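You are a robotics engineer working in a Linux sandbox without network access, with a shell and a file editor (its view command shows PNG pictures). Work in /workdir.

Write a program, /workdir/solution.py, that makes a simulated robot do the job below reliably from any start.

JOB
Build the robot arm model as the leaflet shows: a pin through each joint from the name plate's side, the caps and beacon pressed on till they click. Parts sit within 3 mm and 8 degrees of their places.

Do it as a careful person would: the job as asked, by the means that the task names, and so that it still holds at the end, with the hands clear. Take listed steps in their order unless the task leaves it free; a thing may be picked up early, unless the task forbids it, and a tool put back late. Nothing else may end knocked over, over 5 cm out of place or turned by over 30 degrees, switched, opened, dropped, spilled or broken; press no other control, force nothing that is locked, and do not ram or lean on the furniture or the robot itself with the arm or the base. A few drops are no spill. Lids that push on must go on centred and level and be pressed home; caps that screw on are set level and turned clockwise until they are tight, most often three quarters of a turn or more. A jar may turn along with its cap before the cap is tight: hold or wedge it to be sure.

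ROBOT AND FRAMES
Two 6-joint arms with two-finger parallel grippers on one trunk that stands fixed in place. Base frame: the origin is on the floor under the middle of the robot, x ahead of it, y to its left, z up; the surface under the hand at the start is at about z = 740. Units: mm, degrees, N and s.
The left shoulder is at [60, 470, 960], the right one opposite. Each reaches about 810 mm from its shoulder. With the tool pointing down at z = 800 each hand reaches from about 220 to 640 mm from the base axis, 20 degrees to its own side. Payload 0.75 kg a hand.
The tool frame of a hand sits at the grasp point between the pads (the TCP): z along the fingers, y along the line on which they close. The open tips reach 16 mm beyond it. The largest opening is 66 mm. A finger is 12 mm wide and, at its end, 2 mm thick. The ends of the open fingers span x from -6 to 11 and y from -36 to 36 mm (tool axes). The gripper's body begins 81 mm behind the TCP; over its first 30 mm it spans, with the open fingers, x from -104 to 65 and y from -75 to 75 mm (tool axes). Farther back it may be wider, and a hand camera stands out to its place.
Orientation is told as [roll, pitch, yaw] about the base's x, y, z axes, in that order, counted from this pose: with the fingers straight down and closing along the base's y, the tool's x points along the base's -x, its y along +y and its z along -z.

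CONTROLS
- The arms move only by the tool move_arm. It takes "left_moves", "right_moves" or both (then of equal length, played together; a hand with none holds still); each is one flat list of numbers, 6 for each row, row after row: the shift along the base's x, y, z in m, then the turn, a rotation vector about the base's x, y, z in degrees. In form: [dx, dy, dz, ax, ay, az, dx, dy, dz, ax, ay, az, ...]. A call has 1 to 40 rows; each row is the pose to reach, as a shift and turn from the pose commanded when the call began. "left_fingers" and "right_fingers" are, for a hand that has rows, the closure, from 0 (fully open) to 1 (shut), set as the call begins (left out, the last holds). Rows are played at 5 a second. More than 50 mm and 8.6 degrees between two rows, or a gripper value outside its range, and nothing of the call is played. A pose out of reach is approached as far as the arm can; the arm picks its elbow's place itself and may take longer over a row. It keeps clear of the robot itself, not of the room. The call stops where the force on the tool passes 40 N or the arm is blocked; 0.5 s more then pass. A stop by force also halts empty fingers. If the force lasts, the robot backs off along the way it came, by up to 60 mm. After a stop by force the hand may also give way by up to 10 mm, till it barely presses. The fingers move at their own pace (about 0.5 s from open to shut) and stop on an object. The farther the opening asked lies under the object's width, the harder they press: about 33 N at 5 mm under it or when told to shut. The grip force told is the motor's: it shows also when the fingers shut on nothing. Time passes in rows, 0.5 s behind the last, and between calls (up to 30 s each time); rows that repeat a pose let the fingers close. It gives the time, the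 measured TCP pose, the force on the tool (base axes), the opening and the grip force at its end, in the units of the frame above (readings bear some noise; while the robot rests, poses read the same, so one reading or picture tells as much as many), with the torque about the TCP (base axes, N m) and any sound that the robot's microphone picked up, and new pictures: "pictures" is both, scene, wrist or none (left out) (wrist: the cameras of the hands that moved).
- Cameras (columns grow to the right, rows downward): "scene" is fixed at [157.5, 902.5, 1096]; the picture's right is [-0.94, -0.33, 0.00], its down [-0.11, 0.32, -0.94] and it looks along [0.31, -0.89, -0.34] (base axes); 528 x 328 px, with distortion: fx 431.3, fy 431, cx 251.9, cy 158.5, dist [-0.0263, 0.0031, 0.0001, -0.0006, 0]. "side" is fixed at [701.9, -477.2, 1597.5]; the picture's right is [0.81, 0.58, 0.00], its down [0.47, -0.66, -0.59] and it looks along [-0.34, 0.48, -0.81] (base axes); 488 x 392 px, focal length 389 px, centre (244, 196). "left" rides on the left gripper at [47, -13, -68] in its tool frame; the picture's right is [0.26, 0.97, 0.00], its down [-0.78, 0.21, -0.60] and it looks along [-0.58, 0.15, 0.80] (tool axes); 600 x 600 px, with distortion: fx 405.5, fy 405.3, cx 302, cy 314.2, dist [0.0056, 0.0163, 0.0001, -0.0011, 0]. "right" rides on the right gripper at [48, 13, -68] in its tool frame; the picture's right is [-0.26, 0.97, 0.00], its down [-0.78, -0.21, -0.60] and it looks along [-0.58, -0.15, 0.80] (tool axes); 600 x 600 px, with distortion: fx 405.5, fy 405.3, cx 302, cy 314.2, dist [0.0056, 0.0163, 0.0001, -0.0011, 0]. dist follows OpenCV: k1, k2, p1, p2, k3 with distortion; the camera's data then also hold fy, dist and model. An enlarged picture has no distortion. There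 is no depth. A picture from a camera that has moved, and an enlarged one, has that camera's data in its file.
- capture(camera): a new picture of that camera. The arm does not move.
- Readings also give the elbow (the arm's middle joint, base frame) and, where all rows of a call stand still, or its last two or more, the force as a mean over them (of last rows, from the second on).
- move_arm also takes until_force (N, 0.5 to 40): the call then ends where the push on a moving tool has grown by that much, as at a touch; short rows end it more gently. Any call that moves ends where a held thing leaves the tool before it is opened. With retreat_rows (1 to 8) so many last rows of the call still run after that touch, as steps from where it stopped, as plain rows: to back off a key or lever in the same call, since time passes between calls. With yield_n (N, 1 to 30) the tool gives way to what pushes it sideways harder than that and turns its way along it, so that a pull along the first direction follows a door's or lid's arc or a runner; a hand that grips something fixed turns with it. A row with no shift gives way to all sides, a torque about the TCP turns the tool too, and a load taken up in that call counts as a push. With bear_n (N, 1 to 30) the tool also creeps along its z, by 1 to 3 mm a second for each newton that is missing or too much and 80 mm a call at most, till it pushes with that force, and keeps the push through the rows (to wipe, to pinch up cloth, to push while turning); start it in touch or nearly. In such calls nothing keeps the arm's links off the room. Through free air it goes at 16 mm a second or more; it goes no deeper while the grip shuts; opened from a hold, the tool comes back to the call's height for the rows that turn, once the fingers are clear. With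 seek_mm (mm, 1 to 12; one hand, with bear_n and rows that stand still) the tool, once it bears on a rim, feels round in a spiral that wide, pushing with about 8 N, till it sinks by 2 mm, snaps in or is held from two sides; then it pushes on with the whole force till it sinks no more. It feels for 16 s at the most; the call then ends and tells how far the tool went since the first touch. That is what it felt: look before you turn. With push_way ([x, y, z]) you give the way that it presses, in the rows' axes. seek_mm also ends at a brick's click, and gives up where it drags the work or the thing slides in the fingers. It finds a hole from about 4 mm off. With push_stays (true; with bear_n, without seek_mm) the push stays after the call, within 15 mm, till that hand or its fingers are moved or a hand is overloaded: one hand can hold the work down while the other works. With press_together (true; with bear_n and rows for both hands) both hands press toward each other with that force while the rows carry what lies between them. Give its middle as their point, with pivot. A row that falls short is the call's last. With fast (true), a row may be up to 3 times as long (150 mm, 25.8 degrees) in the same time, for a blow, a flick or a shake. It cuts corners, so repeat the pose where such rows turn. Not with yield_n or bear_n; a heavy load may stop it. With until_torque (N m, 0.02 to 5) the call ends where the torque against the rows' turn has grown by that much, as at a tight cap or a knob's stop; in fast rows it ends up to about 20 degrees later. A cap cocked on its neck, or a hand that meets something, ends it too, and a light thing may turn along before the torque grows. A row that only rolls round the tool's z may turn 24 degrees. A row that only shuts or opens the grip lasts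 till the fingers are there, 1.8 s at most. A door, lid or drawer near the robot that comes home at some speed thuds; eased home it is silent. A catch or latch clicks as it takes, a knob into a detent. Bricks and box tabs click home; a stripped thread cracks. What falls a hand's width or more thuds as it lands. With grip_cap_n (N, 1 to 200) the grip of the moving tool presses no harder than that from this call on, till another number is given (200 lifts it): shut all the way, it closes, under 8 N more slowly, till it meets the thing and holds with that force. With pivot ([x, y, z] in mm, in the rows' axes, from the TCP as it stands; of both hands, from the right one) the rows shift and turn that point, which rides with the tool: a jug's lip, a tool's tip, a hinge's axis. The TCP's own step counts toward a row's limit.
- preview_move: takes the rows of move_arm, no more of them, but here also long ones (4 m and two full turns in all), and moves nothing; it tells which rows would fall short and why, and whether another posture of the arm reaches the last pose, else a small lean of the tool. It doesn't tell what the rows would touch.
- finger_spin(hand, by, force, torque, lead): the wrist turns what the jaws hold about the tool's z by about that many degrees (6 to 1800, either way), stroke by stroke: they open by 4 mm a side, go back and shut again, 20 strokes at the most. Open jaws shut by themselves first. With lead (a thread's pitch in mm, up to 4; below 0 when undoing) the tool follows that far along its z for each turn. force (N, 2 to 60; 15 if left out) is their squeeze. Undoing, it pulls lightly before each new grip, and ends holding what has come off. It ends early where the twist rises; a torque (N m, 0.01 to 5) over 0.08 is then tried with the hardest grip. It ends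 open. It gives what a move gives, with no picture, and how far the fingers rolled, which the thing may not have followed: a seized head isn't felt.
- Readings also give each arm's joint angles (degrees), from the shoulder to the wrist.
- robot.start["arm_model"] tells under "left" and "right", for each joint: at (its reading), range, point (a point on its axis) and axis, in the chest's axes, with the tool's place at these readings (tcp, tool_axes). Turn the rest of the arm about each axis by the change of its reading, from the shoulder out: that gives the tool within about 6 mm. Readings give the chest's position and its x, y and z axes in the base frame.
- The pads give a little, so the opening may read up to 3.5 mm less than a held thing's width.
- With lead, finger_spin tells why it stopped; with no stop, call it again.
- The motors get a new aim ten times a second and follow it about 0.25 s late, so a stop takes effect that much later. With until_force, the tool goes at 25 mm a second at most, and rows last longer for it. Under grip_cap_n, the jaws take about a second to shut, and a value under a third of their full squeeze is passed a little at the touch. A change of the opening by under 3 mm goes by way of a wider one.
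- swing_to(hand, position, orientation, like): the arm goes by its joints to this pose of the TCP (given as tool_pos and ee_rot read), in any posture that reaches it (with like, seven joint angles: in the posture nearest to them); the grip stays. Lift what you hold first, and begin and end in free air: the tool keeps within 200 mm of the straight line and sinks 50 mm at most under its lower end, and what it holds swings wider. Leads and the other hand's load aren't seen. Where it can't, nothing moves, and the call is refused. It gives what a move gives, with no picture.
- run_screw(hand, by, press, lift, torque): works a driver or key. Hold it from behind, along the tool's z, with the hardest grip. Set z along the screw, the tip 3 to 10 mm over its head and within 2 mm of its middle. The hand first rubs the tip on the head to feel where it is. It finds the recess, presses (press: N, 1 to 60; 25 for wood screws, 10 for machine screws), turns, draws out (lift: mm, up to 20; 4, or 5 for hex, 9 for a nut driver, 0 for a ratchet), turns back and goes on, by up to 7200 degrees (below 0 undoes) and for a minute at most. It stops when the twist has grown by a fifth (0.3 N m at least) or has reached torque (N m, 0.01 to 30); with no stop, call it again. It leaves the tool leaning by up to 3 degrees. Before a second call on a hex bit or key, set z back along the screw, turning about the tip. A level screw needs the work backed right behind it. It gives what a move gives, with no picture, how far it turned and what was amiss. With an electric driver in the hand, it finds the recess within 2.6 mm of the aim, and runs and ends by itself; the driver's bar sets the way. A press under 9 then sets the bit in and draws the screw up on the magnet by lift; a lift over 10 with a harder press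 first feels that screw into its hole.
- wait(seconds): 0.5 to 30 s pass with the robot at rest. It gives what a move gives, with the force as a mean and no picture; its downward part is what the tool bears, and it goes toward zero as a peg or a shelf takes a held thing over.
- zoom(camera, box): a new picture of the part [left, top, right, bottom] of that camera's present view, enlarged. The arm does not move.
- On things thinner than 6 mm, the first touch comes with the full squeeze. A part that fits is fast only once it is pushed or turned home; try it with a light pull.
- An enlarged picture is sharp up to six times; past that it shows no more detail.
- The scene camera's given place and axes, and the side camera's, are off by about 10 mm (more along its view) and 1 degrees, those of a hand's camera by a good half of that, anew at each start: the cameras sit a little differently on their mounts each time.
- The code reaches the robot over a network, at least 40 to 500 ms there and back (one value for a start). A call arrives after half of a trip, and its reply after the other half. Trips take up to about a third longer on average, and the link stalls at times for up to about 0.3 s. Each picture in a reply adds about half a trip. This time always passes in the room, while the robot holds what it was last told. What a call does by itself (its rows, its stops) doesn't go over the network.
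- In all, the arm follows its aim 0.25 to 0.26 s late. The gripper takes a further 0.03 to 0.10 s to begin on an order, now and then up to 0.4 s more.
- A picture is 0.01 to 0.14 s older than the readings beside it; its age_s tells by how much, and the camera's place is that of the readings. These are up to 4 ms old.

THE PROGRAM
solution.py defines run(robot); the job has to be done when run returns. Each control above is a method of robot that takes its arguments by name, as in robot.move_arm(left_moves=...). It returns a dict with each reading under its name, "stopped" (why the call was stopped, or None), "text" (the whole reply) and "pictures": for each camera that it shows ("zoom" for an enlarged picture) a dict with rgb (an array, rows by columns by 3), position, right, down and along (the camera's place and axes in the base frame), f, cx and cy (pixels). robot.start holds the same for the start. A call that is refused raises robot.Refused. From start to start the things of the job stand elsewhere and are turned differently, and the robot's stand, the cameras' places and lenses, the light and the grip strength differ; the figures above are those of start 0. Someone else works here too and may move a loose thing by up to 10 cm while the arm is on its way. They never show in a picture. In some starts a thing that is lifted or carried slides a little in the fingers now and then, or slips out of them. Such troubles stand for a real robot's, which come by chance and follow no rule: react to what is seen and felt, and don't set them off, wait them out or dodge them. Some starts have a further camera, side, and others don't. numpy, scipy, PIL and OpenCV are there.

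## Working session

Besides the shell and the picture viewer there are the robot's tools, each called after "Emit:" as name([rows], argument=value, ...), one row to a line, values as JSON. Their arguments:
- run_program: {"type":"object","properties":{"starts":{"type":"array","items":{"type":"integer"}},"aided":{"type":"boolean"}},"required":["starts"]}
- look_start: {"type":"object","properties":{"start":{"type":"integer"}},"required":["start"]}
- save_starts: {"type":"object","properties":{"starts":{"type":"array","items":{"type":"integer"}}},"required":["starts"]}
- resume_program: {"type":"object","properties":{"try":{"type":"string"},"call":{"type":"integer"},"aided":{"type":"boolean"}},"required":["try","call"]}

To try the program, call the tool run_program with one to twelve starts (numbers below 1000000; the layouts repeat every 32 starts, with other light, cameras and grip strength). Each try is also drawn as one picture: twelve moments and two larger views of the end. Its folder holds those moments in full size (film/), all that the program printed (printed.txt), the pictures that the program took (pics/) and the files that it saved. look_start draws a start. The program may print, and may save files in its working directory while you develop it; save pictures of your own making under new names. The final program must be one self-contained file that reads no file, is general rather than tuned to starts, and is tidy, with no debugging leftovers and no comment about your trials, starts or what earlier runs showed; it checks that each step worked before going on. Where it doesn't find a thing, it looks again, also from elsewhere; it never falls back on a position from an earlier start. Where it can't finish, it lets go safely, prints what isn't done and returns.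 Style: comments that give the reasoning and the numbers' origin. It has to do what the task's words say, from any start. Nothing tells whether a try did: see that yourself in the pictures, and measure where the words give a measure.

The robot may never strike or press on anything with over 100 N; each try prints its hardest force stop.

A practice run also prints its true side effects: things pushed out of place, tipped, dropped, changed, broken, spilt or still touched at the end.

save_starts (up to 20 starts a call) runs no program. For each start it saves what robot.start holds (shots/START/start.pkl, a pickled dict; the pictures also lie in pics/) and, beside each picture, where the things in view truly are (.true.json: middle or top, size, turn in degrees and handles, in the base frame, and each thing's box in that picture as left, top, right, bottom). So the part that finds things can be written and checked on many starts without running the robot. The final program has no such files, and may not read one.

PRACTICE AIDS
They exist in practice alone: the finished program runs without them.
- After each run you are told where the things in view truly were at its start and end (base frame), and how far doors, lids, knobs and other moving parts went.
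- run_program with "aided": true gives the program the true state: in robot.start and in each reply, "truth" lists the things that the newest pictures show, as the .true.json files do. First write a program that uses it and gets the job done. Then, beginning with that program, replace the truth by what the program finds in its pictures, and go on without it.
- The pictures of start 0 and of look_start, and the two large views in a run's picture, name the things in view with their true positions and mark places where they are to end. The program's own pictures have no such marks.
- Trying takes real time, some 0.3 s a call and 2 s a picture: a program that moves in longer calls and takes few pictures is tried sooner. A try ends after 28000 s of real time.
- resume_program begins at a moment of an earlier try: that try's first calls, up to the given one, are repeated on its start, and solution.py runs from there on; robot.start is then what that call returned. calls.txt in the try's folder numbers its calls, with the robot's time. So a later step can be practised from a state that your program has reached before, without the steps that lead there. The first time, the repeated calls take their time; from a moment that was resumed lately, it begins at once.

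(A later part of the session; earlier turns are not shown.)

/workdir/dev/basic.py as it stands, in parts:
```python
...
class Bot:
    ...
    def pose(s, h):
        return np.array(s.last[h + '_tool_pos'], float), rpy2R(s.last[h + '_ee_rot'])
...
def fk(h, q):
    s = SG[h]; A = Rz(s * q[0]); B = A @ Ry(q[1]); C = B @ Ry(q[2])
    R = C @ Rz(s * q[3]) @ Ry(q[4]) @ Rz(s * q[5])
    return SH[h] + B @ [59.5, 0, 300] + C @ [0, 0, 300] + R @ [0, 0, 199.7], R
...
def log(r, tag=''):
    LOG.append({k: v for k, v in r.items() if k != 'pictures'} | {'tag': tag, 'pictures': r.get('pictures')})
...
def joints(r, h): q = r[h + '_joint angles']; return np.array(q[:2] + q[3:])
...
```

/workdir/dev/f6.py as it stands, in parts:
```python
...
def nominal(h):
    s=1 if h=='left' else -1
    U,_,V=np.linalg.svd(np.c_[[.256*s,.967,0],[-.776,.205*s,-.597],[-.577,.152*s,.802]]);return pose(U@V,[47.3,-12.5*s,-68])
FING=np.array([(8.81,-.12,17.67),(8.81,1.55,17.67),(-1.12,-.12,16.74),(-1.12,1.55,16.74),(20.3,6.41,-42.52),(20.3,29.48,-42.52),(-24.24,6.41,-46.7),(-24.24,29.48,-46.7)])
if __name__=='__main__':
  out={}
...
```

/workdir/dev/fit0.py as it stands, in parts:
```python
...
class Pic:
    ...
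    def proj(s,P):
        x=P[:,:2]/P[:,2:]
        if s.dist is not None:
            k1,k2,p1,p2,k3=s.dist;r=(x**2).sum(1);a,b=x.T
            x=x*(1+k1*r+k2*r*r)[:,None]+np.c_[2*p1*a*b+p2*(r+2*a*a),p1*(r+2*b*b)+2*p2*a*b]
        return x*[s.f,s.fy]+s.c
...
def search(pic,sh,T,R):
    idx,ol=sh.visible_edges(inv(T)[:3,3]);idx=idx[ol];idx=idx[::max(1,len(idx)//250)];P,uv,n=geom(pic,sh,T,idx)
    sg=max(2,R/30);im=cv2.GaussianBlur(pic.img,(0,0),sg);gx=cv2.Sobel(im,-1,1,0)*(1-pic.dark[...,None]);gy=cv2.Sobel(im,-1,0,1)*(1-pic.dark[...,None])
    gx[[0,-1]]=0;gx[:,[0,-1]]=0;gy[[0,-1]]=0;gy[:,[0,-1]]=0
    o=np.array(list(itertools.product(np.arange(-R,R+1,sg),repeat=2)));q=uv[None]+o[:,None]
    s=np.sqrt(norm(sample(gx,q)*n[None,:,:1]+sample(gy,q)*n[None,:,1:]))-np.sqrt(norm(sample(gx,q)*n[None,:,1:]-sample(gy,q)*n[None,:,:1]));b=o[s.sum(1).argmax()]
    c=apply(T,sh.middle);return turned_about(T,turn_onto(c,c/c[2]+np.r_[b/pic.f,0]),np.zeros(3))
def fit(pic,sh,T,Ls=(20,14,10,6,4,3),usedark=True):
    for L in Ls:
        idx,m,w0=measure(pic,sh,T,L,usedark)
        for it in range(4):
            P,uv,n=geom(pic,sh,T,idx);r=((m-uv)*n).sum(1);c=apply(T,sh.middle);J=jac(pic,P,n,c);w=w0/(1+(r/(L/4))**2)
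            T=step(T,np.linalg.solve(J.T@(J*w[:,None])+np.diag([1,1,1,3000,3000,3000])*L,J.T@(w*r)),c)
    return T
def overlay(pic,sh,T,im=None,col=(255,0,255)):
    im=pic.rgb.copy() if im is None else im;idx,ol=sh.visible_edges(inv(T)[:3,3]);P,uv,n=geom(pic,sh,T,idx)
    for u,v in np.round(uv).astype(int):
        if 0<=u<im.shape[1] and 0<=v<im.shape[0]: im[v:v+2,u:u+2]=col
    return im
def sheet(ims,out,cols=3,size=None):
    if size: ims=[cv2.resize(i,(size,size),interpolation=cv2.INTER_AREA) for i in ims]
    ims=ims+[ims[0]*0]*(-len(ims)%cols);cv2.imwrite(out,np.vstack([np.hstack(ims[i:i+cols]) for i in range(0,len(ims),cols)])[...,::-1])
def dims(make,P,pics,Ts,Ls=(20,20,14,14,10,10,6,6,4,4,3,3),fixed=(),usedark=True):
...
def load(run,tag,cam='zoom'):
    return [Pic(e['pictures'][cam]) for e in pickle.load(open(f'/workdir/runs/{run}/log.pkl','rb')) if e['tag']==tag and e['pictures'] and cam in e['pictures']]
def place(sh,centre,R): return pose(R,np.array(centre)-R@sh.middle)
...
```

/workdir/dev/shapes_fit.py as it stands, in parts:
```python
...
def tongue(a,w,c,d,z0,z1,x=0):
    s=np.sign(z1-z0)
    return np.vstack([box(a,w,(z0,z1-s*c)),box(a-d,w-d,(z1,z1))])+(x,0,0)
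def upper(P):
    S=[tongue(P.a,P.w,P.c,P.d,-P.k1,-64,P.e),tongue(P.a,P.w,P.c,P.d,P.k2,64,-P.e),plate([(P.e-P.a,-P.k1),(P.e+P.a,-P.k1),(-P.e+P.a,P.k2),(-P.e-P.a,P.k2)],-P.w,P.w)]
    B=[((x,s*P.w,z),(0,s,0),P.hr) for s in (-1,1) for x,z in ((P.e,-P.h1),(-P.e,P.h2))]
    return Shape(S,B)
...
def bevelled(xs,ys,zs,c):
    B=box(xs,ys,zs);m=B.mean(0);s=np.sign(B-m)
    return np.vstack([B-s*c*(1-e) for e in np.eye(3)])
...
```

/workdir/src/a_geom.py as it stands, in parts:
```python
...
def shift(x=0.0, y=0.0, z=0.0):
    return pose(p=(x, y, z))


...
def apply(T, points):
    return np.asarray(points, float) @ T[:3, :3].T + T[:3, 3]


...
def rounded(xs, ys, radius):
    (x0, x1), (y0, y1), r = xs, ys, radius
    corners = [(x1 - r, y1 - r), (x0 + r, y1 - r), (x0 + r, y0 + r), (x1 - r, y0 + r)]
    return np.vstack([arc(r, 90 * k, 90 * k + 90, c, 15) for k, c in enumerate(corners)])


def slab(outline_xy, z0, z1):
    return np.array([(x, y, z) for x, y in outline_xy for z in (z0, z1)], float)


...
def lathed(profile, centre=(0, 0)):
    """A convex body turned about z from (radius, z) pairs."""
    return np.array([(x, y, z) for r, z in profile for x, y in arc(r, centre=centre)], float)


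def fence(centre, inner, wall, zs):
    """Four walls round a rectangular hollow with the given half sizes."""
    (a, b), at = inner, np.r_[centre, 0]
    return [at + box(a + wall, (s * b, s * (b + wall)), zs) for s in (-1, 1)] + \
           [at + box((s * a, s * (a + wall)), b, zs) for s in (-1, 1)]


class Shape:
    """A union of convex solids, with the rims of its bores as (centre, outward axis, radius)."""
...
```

```bash
cd /workdir/dev
cat > t1.py <<'E'
from fit0 import *
P=load('006_start0','finger')+load('006_start0','tray')+load('005_start0','pintray')+load('007_start0','cap')[:2]+load('007_start0','plate')[:1]+load('007_start0','pin')[:2]
print(len(P));sheet([p.rgb[::-1,::-1] for p in P],'/tmp/a.png',5,380)
E
python t1.py
```

```text
16
```

View /tmp/a.png

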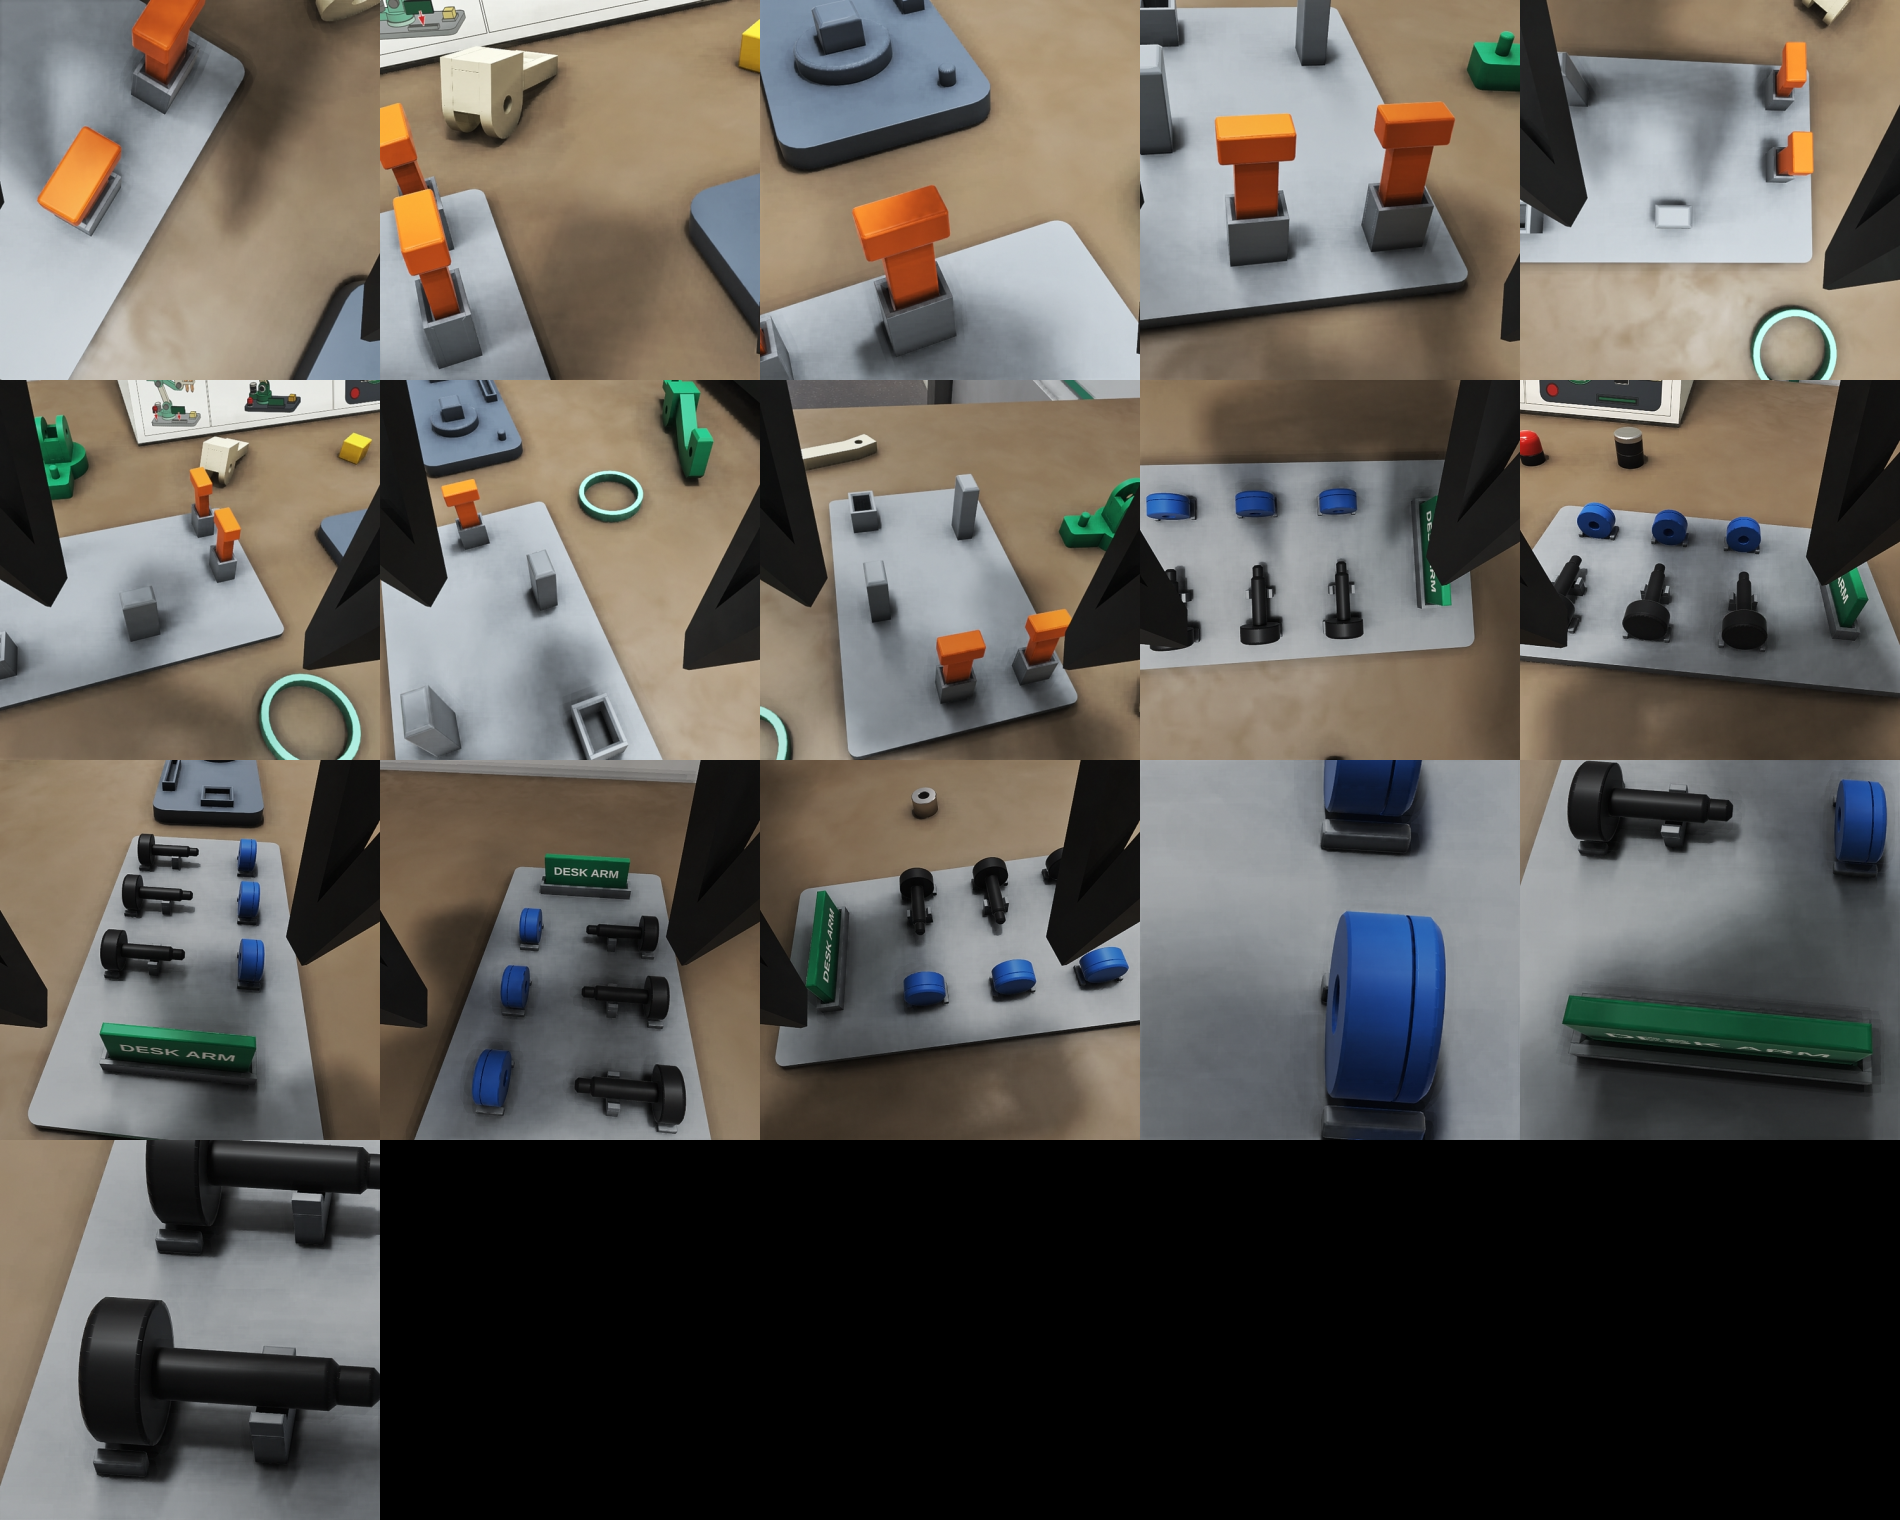

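```bash
cd /workdir/dev && cat > t2.py <<'E'
from f6 import *
OFF={'left':np.array([1.01,0.33,-0.06,-3.06,-0.17,2.]),'right':np.array([1.4,0.99,-1.02,-4.86,1.41,1.37])}
MO={'left':np.array([-1.94,-2.7,-0.73,-0.36,-0.35,-0.27]),'right':np.array([-3.77,-2.88,8.69,0.02,-0.02,0.11])}
def tw(x): return pose(Rotation.from_rotvec(x[3:],degrees=True).as_matrix(),x[:3])
def cal(e,h,cam):
    p=Pic(e['pictures'][cam]);a,R=basic.fk(h,basic.joints(e,h)+OFF[h]);p.T=pose(R,a)@nominal(h)@tw(MO[h]);return p
def ortho(p,z,x0,x1,y0,y1,s):
    x,y=np.meshgrid(np.arange(x1,x0,-s),np.arange(y1,y0,-s),indexing='ij');P=apply(inv(p.T),np.c_[x.ravel(),y.ravel(),np.full(x.size,z)]);uv=p.proj(P).reshape(*x.shape,2).astype(np.float32)
    im=cv2.remap(p.rgb,uv[...,0],uv[...,1],cv2.INTER_LINEAR);g=50 if s<1 else 100
    for v in range(-1000,1200,g):
        cv2.line(im,(0,int((x1-v)/s)),(2000,int((x1-v)/s)),(0,255,255));cv2.putText(im,str(v),(0,int((x1-v)/s)),0,.4,(255,255,0));cv2.line(im,(int((y1-v)/s),0),(int((y1-v)/s),2000),(0,255,255));cv2.putText(im,str(v),(int((y1-v)/s),10),0,.4,(255,255,0))
    return im
if __name__=='__main__':
    e=pickle.load(open('../shots/0/start.pkl','rb'))
    a=np.hstack([ortho(cal(e,'left','left'),746,350,650,60,400,.5),ortho(cal(e,'right','right'),746,350,650,-440,-100,.5)])
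    b=cv2.resize(e['pictures']['scene']['rgb'],(1360,845),interpolation=cv2.INTER_CUBIC)
    cv2.imwrite('/tmp/a.png',np.vstack([a,b])[...,::-1])
    sheet([ortho(Pic(pickle.load(open(f'../shots/{s}/start.pkl','rb'))['pictures']['side']),740,100,1100,-800,700,3.2) for s in (0,2,3,4,6,7,8,9,12,13,17,20,24,26,28,29)],'/tmp/b.png',4)
E
python t2.py
```

```text
(no output)
```

View /tmp/a.png

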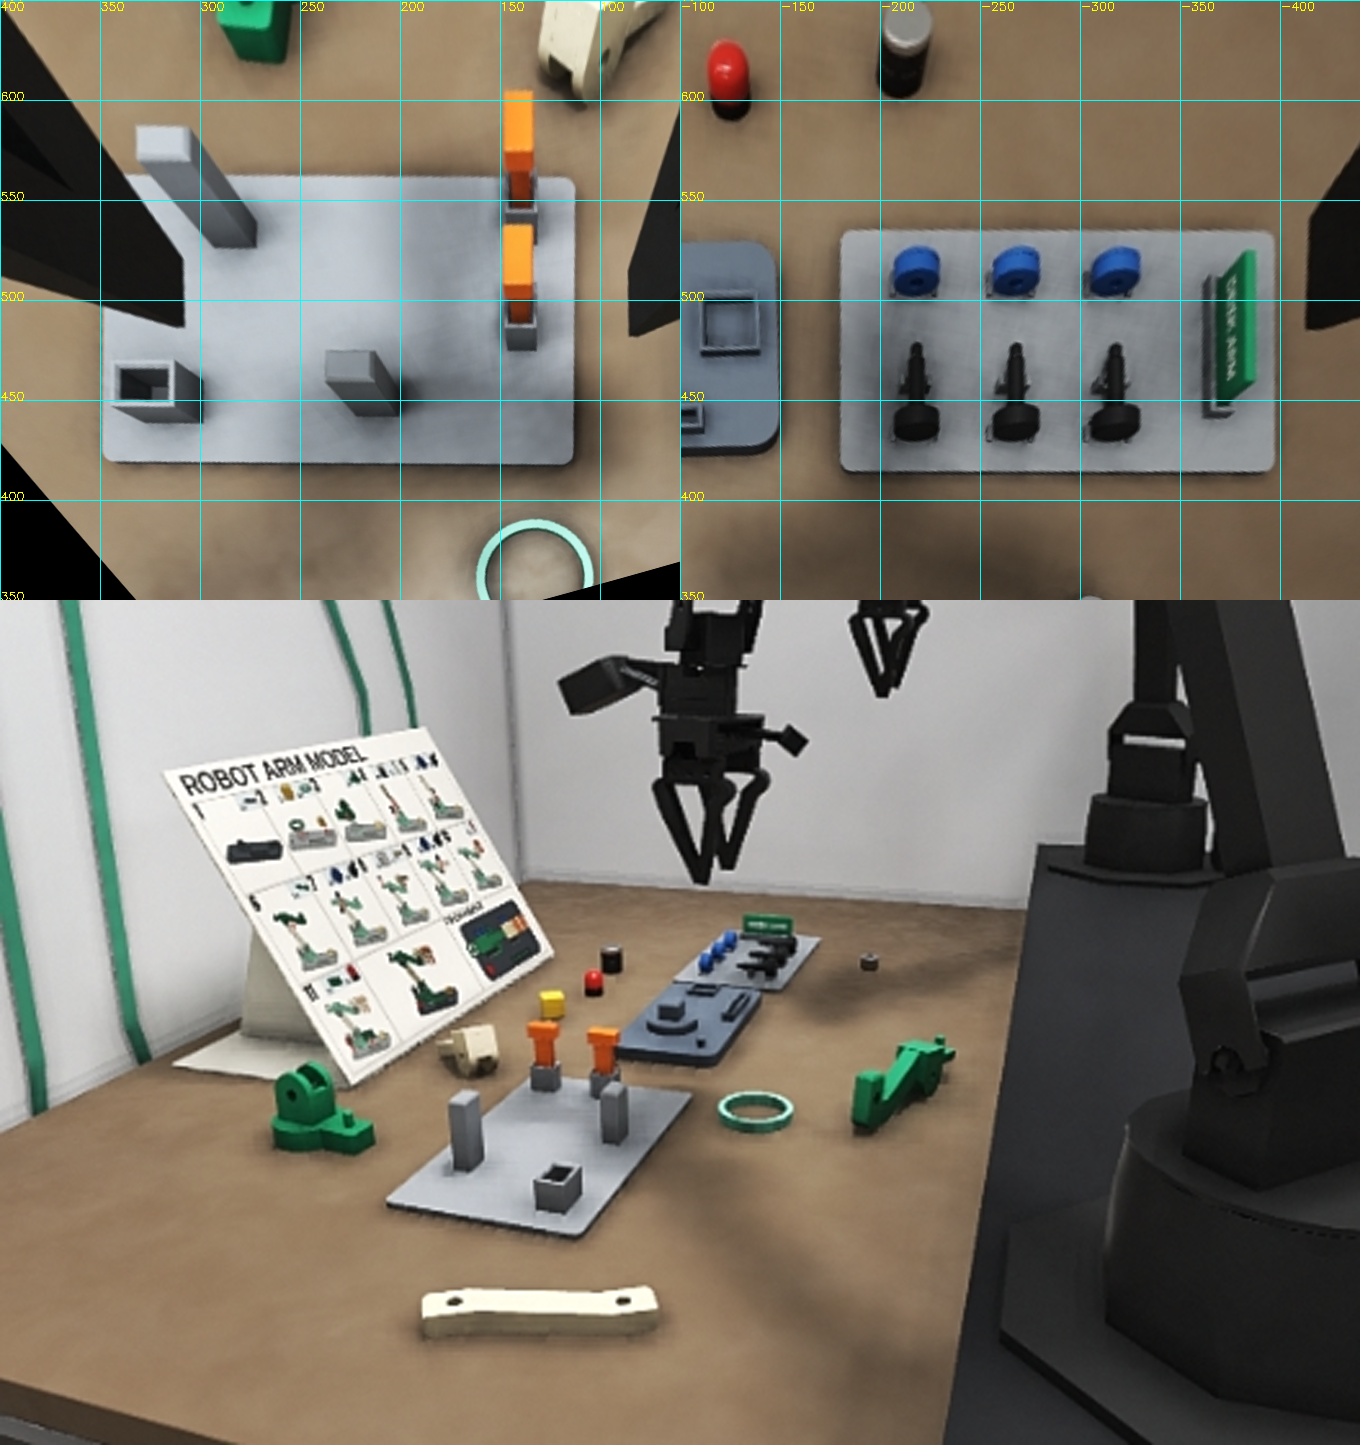

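View /tmp/b.png

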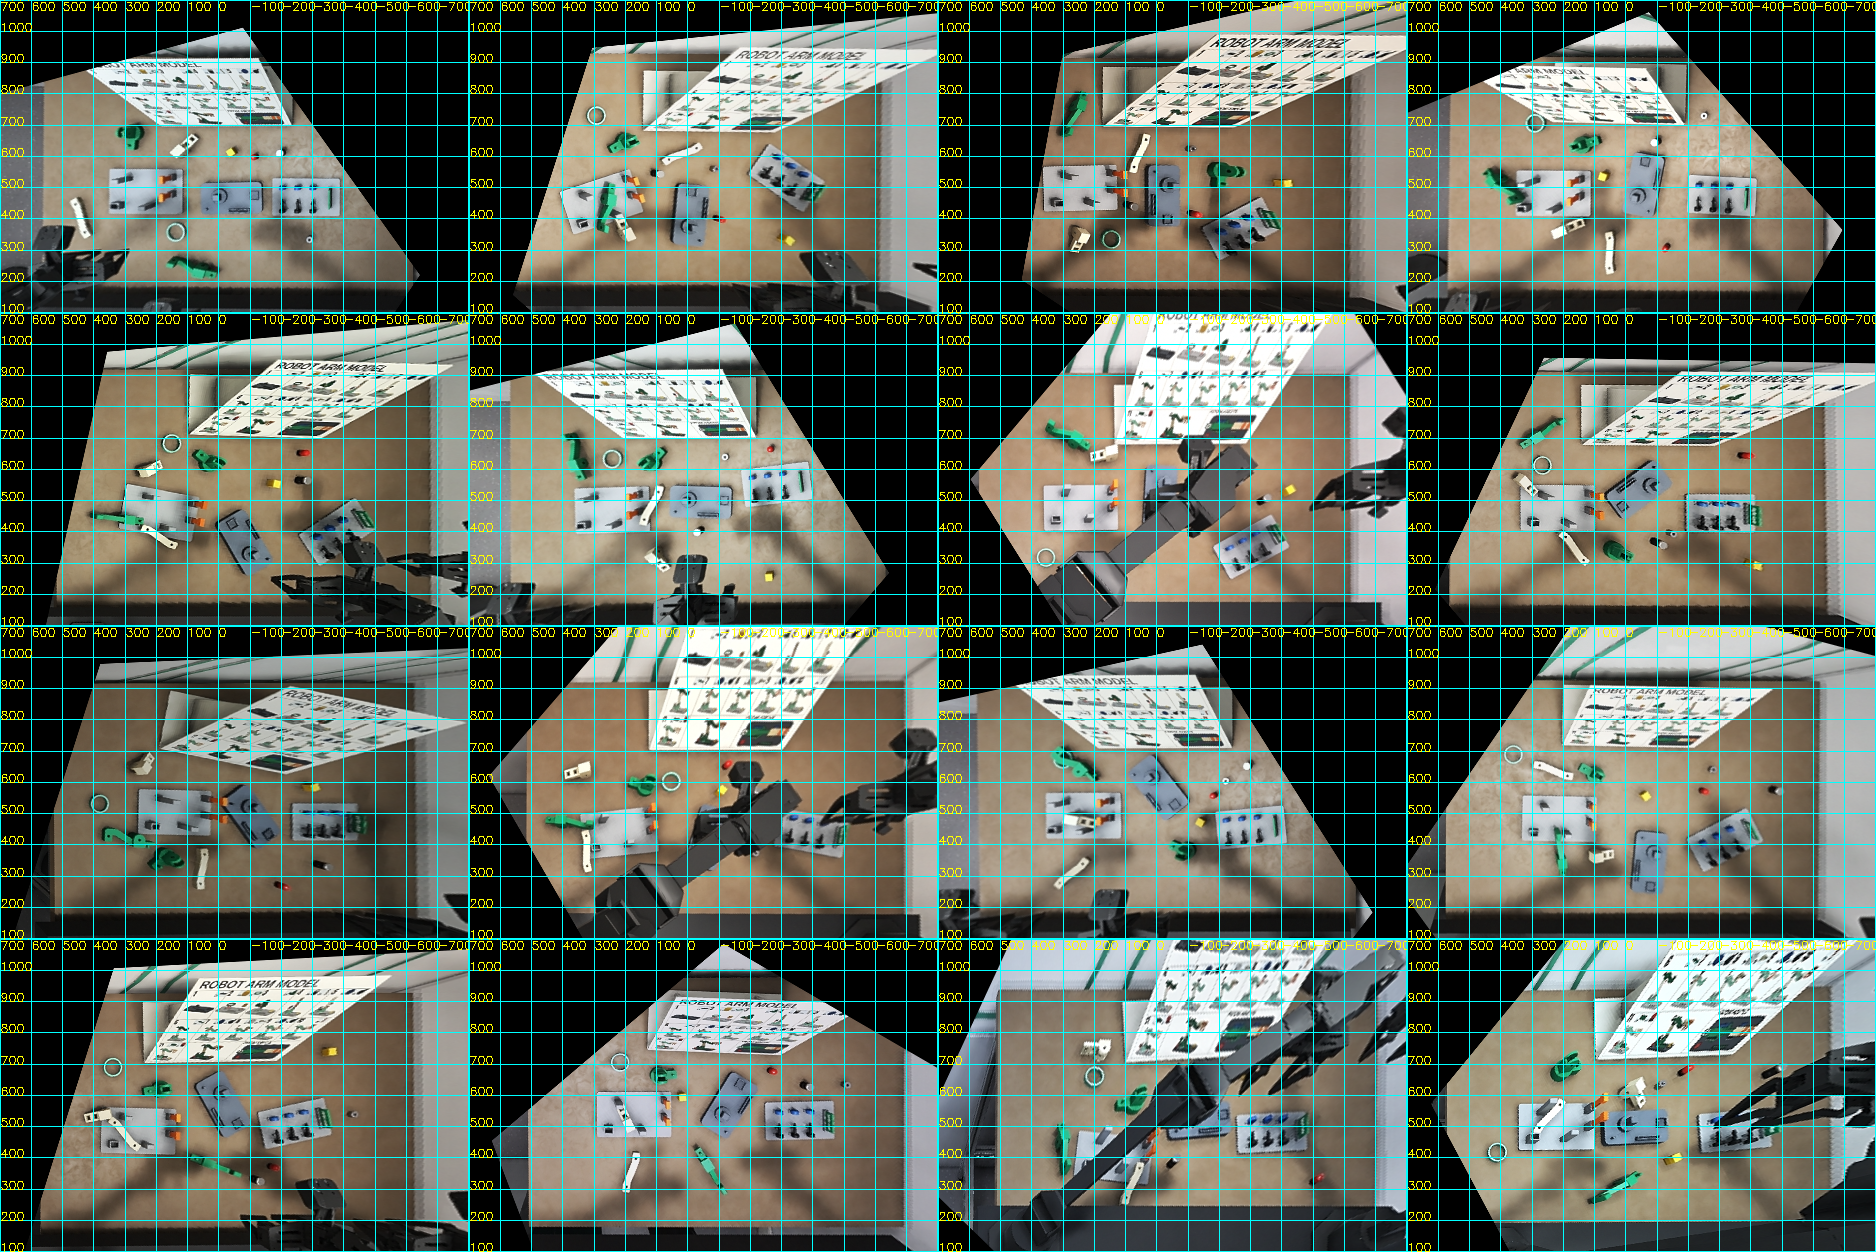

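```bash
cd /workdir/dev && cat > t3.py <<'E'
from t2 import *
from scipy.optimize import least_squares
def ld(run,tag,h): return [cal(e,h,'zoom') for e in [dict(L[i-1],**L[i]) for L in [pickle.load(open(f'../runs/{run}/log.pkl','rb'))] for i in range(1,len(L))] if e['tag']==tag and e['pictures'] and 'zoom' in e['pictures']]
e=pickle.load(open('../shots/0/start.pkl','rb'))
p=Pic(e['pictures']['scene']);uv=np.array([(350,485),(163,170),(428,128),(555,357)])/2.576
def r(x):
    P=np.array([(x[0],x[1]+210,740),(x[0]+x[2],x[1]+210,740+x[3]),(x[0]+x[2],x[1]-210,740+x[3]),(x[0],x[1]-210,740)]);return (p.proj(apply(inv(p.T),P))-uv).ravel()
s=least_squares(r,[700,0,150,250]);print('leaflet',s.x,s.fun)
for z in (800,820,833):
  for u in ((1037,245),(945,844)):
    d=p.T[:3,:3]@np.r_[(np.array(u)/2.576-p.c)/p.f,1];print(z,p.T[:3,3]+d*(z-p.T[2,3])/d[2])
def ftray(P):
    S=[slab(rounded((P.x0,P.x1),(P.y0,P.y1),6),0,6)]
    for x in (-26.5,26.5):
        S+=fence((x,0),(P.a,P.b),P.w,(6,P.h))+[box(P.sa,P.sb,(6,P.t))+(x,0,0),bevelled(12,6,(P.t,63),P.c)+(x,0,0)]
    S+=[tongue(7,11,2,2,6,P.h1)+(P.p1x,P.p1y,0),tongue(7,11,2,2,6,P.h2)+(P.p2x,P.p2y,0)]+fence((P.p3x,P.p3y),(P.fa,P.fb),P.fw,(6,P.h3))
    return Shape(S,spacing=2)
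F=NS(x0=-93,x1=50,y0=-26,y1=210,a=8,b=5,w=2,h=24,sa=7,sb=4,t=53,c=1,h1=44,h2=58,p1x=-62,p1y=72,p2x=22,p2y=144,p3x=-62,p3y=174,fa=7.5,fb=11.5,fw=3,h3=27)
pics=ld('006_start0','finger','left')[1:]+ld('006_start0','tray','left');sh=ftray(F);Ts=[inv(p.T)@pose(rot(Z,2),(514.5,147,740)) for p in pics];pics.append(cal(e,'left','left'));Ts.append(inv(pics[-1].T)@shift(511.5,138,740))
Ts=[fit(p,sh,search(p,sh,T,25),(10,8)) for p,T in zip(pics,Ts)];F,Ts=dims(ftray,F,pics,Ts,(12,12,10,10,8,8,6,6,4,4,3,3,2));ims=[overlay(p,ftray(F),T) for p,T in zip(pics,Ts)]
def ptray(P):
    S=[slab(rounded((P.x0,P.x1),(P.y0,P.y1),6),0,6)];R=pose(rot(Y,90))
    for y in (-48,0,48):
        S+=[apply(R,s)+(-13.5,y,17) for s in pin(PIN).solids]+[apply(R,lathed([(11,0),(11,10),(10,11)]))+(P.cx,y,17)]
    S+=[box(30,2.5,(6,36))+(P.px,P.py,0)]+fence((P.px,P.py),(30.6,3),P.w,(6,P.h))
    return Shape(S,spacing=2)
G=NS(x0=-36,x1=84,y0=-130,y1=87,cx=51.5,px=25,py=-102,w=2.5,h=13)
pics=ld('005_start0','pintray','right')+[cal(e,'right','right')];sh=ptray(G)
Ts=[fit(p,sh,search(p,sh,inv(p.T)@shift(450,-261,740),45),(10,8)) for p in pics];G,Ts=dims(ptray,G,pics,Ts,(12,12,10,10,8,8,6,6,4,4,3,3,2));ims=[ims[2],ims[6],ims[7]]+[overlay(p,ptray(G),T) for p,T in zip(pics,Ts)][2::3]
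sheet(ims,'/tmp/a.png',5,390)
E
python t3.py; cat f1.py f2.py
```

```text
leaflet [653.3    8.76 144.28 239.92] [-1.17  0.42 -1.85  1.38  2.36 -1.73  1.94 -4.66]
800 [ 157.96 -661.9   800.  ]
800 [164.98 545.4  800.  ]
820 [ 157.92 -556.2   820.  ]
820 [164.48 569.52 820.  ]
833 [ 157.9  -487.49  833.  ]
833 [164.15 585.21 833.  ]
med|r| 0.29 x0=-93.88, x1=50.69, y0=-26.02, y1=211.30, a=8.89, b=5.96, w=1.49, h=28.34, sa=6.95, sb=4.06, t=53.10, c=0.14, h1=48.25, h2=60.07, p1x=-63.72, p1y=72.64, p2x=20.89, p2y=145.11, p3x=-63.73, p3y=175.16, fa=7.43, fb=11.34, fw=3.35, h3=26.91
med|r| 0.24 x0=-35.57, x1=84.66, y0=-132.16, y1=83.99, cx=51.19, px=24.54, py=-102.11, w=3.04, h=13.62
from fit0 import *
pics=load('005_start0','base');Ts=pickle.load(open('/tmp/base.pkl','rb'))
for p in pics:
    m=np.zeros((600,600),np.uint8); cv2.fillPoly(m,[np.array([(0,360),(120,265),(158,320),(100,600),(0,600)]),np.array([(518,170),(600,175),(600,380),(518,245)])],1); p.dark=m
P=NS(BASE,x0=-58,y0=-54,h=12,bz=22,gz=23,gx=-39,gy=-38,kx=109,kz=16,sx=62,sy=-44,sz=18,kw=2.5,sw=2.2,br=24)
P,Ts=dims(base,P,pics,Ts,Ls=(12,12,8,8,6),fixed=[k for k in P if k not in ('x0','y0','h','bz','br','gx','gy','gz','kx','sx','sy')])
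P,Ts=dims(base,P,pics,Ts,Ls=(5,4,4,3,3,3,2,2))
sh=base(P);sheet([overlay(p,sh,T) for p,T in zip(pics,Ts)],'/workdir/pics/l1.png',3,500)
W=place(sh,[472,-49,760],rot(Z,-89))
for p,T in zip(pics,Ts):
    C=W@inv(T);print(C[:3,3]-p.T[:3,3],rotvec(C@inv(p.T)),rotvec(inv(p.T)@C))
pickle.dump((dict(P),Ts),open('/tmp/base2.pkl','wb'))
from fit0 import *
job(fore,FORE,[(load('006_start12','fore'),[428,292,753.5],rot(Z,87)@rot(X,-90)),(load('006_start0','fore')[4:],[254,65,761],rot(Z,72)@rot(Y,-10))],'/workdir/pics/l1.png')
job(head,HEAD,[(load('006_start27','head'),[544,383,760],rot(Z,-141)@rot(X,180)),([load('006_start0','head')[i] for i in (0,2,3)],[636,95,753],rot(Z,-38)@rot(Y,18))],'/workdir/pics/l2.png')
job(upper,UPPER,[(load('006_start0','upper'),[406,433,747],rot(Z,121)@rot(X,90))],'/workdir/pics/l3.png')
job(upper,UPPER,[(load('006_start0','upper'),[406,433,747],rot(Z,121)@rot(X,-90))],'/workdir/pics/l4.png')
```

View /tmp/a.png

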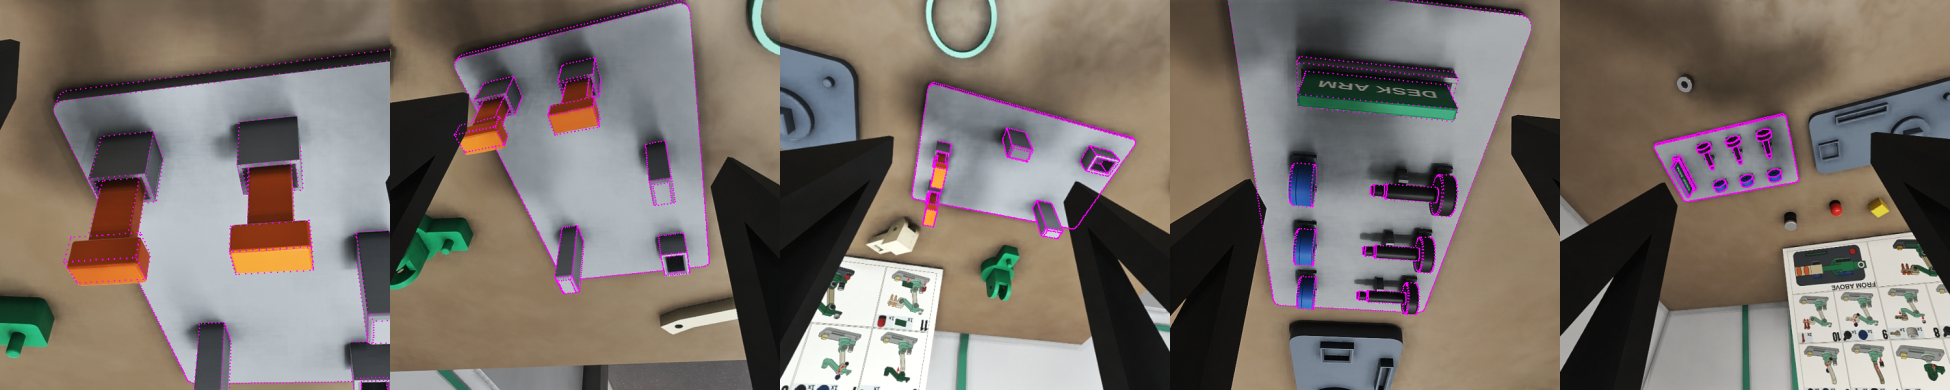

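```bash
cd /workdir/dev && cat > c1.py <<'E'
from fit0 import *
P=[pickle.load(open(f'../shots/{s}/start.pkl','rb'))['pictures'][h]['rgb'] for s in range(32) for h in ('left','right')]
acc=np.zeros((4,700,700,4));T=[]
for rgb in P:
    b=cv2.GaussianBlur(rgb.astype(np.float32),(0,0),1);L=np.log(b+12);F=np.dstack([L[...,0]-L[...,2],L[...,1]-(L[...,0]+L[...,2])/2,L.mean(2)])
    flat=cv2.morphologyEx(L,cv2.MORPH_GRADIENT,np.ones((3,3))).max(2)<.12
    m=(F[...,0]>.15)&(F[...,0]<.9)&(np.abs(F[...,1])<.15)&(F[...,2]>4.2);t=np.median(F[m],0);T.append(t)
    for k,(G,j,sc) in enumerate(((F,1,400),(F-t*[1,1,1]+[.42,0,0],1,400),(F-t+[.42,0,0],2,150))):
        u=(G[flat][:,0]*300+350).astype(int);v=(450-G[flat][:,j]*sc-(j==2)*150).astype(int);ok=(u>=0)&(u<700)&(v>=0)&(v<700);np.add.at(acc[k],(v[ok],u[ok]),np.c_[b[flat][ok],np.ones(ok.sum())])
T=np.array(T);print(T.mean(0),T.std(0),T.min(0),T.max(0))
ims=[]
for a in acc[:3]:
    c=a[...,:3]/np.maximum(a[...,3:],1);c=c/np.maximum(c.max(2,keepdims=True),1)*np.minimum(np.log1p(a[...,3:])/7+.15,1)*255;c=c.astype(np.uint8);c[:,50::60]//=2;c[:,50::60]+=30;c[50::80]+=30;ims.append(c)
cv2.imwrite('/tmp/a.png',np.hstack(ims)[...,::-1])
sheet([p[::-1,::-1] for p in P[::2][:24]],'/tmp/b.png',8,240)
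E
python c1.py
```

```text
[0.34 0.02 4.87] [0.04 0.01 0.13] [ 0.22 -0.    4.58] [0.44 0.05 5.11]
```

View /tmp/a.png

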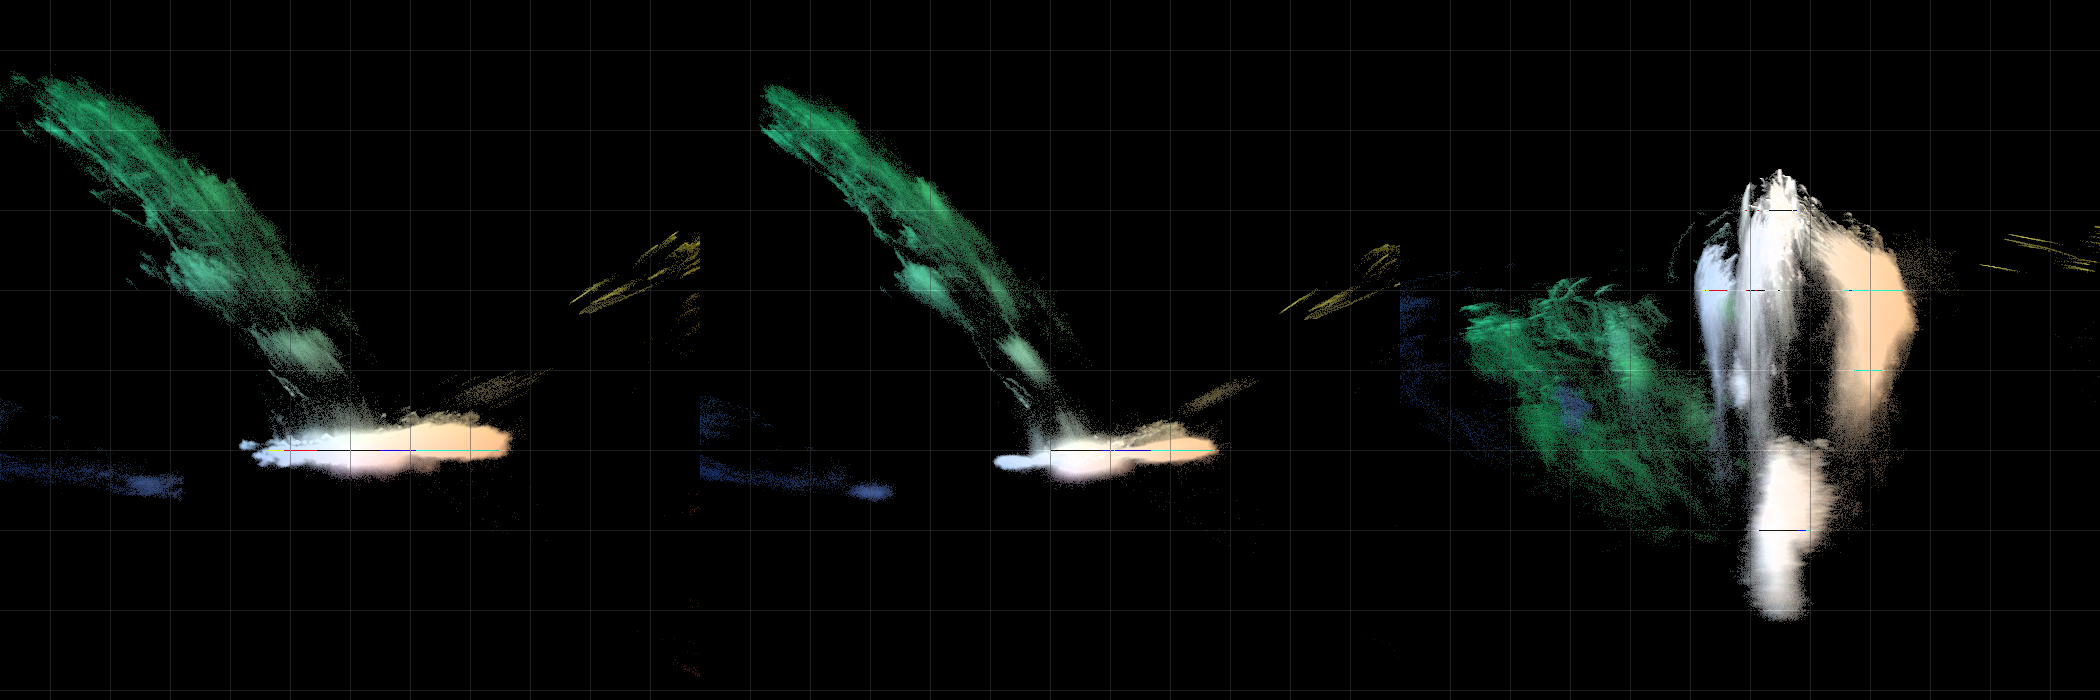

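View /tmp/b.png

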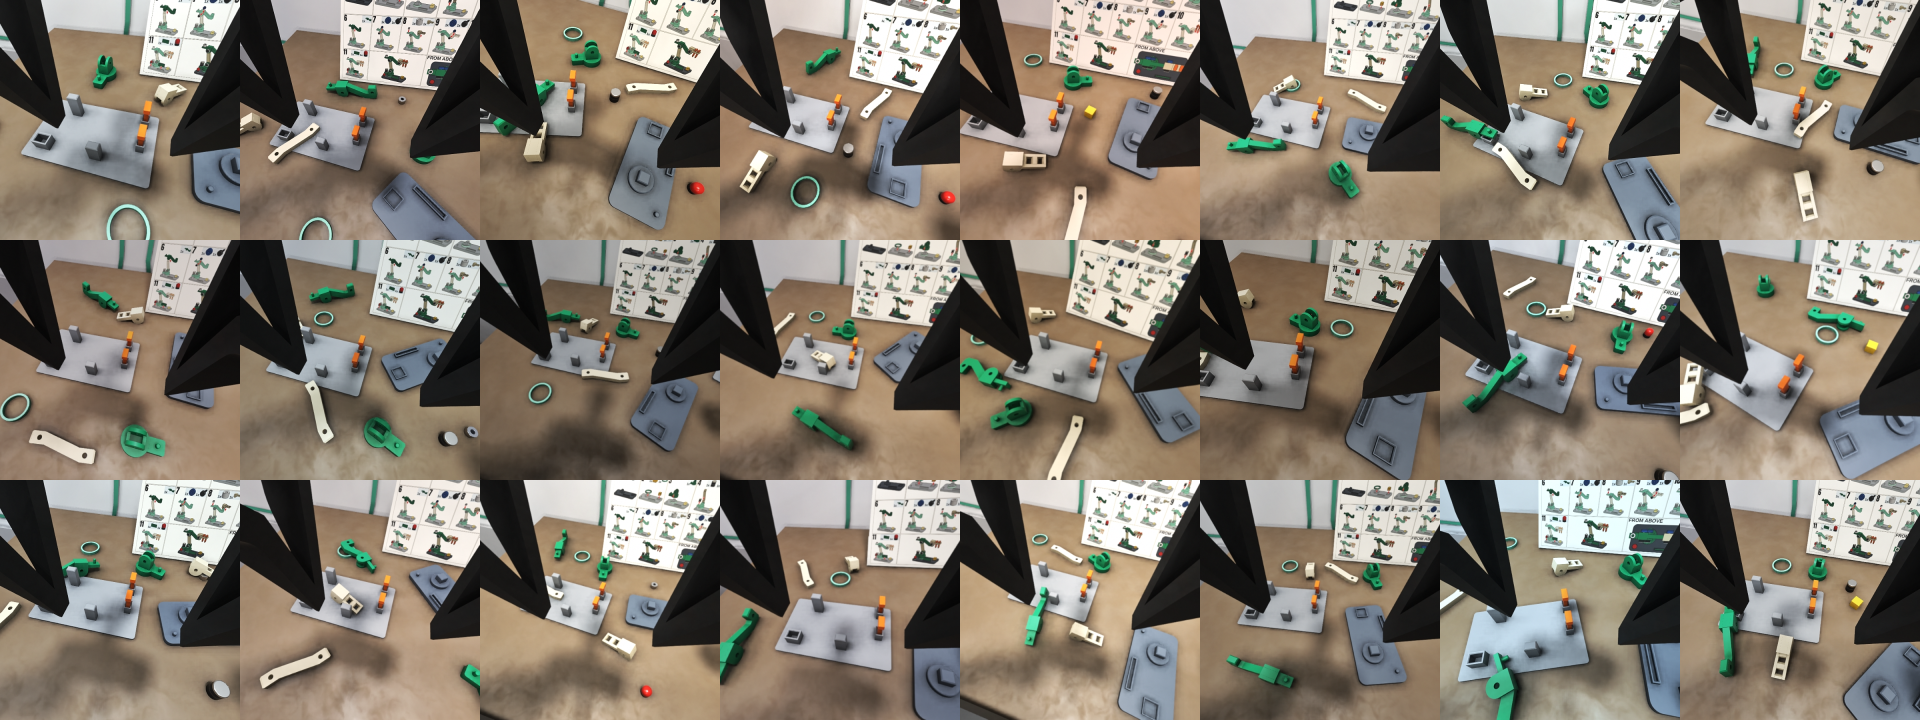

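```bash
cd /workdir/dev && cat > t4.py <<'E'
from t2 import *
def ld(run,tag,h): return [cal(e,h,'zoom') for e in [dict(L[i-1],**L[i]) for L in [pickle.load(open(f'../runs/{run}/log.pkl','rb'))] for i in range(1,len(L))] if e['tag']==tag and e['pictures'] and 'zoom' in e['pictures']]
U=NS(a=11,w=7,c=2,d=2,k1=37,k2=37,e=10,hr=4.5,h1=46,h2=46);sh=upper(U)
pics=ld('006_start0','upper','left');Ts=[fit(p,sh,search(p,sh,inv(p.T)@place(sh,[406,433,747],rot(Z,121)@rot(X,90)),30),(10,8)) for p in pics]
U,Ts=dims(upper,U,pics,Ts,(8,8,6,6,4,4,3,3,2,2));
for p,T in zip(pics,Ts): print((p.T@T)[:3,3])
sheet([overlay(p,upper(U),T) for p,T in zip(pics,Ts)][:3],'/tmp/a.png',3)
E
python t4.py; cd ..; python - <<'E'
import json,glob
for n in ('upper','forearm','head','ring','shoulder','motor','weight','cube'):
  o=[]
  for s in range(32):
    t=[t for f in glob.glob(f'shots/{s}/pics/*.true.json') for t in json.load(open(f))['things'] if n in t['name']][0]
    o.append((s,t['tilt'],int(t['centre'][2])))
  from collections import Counter
  m=Counter(x[1:] for x in o).most_common(1)[0][0];print(n,m,[x for x in o if x[1:]!=m])
E
```

```text
med|r| 0.28 a=10.61, w=7.01, c=0.69, d=2.00, k1=36.62, k2=36.84, e=11.13, hr=4.56, h1=45.76, h2=46.03
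[405.23 434.83 745.  ]
[404.58 432.82 746.78]
[405.26 434.57 744.51]
[406.6  434.94 745.39]
upper (90, 747) [(1, 90, 753), (6, 88, 753), (7, 88, 751), (9, 88, 750), (10, 90, 753), (13, 90, 753), (18, 90, 753), (24, 90, 753), (28, 95, 752), (29, 90, 753), (30, 90, 753), (31, 93, 751)]
forearm (10, 761) [(2, 10, 767), (4, 15, 763), (6, 3, 765), (12, 90, 753), (13, 15, 763), (14, 5, 764), (15, 90, 753), (16, 19, 765), (17, 91, 756), (20, 15, 763), (22, 88, 755), (23, 3, 765), (27, 5, 764)]
head (18, 753) [(2, 13, 755), (9, 13, 755), (11, 18, 759), (15, 9, 764), (16, 18, 756), (17, 18, 759), (24, 24, 756), (26, 18, 759), (27, 180, 760), (28, 90, 753), (30, 13, 755)]
ring (0, 745) []
shoulder (0, 769) []
motor (0, 754) []
weight (0, 747) []
cube (0, 751) []
```

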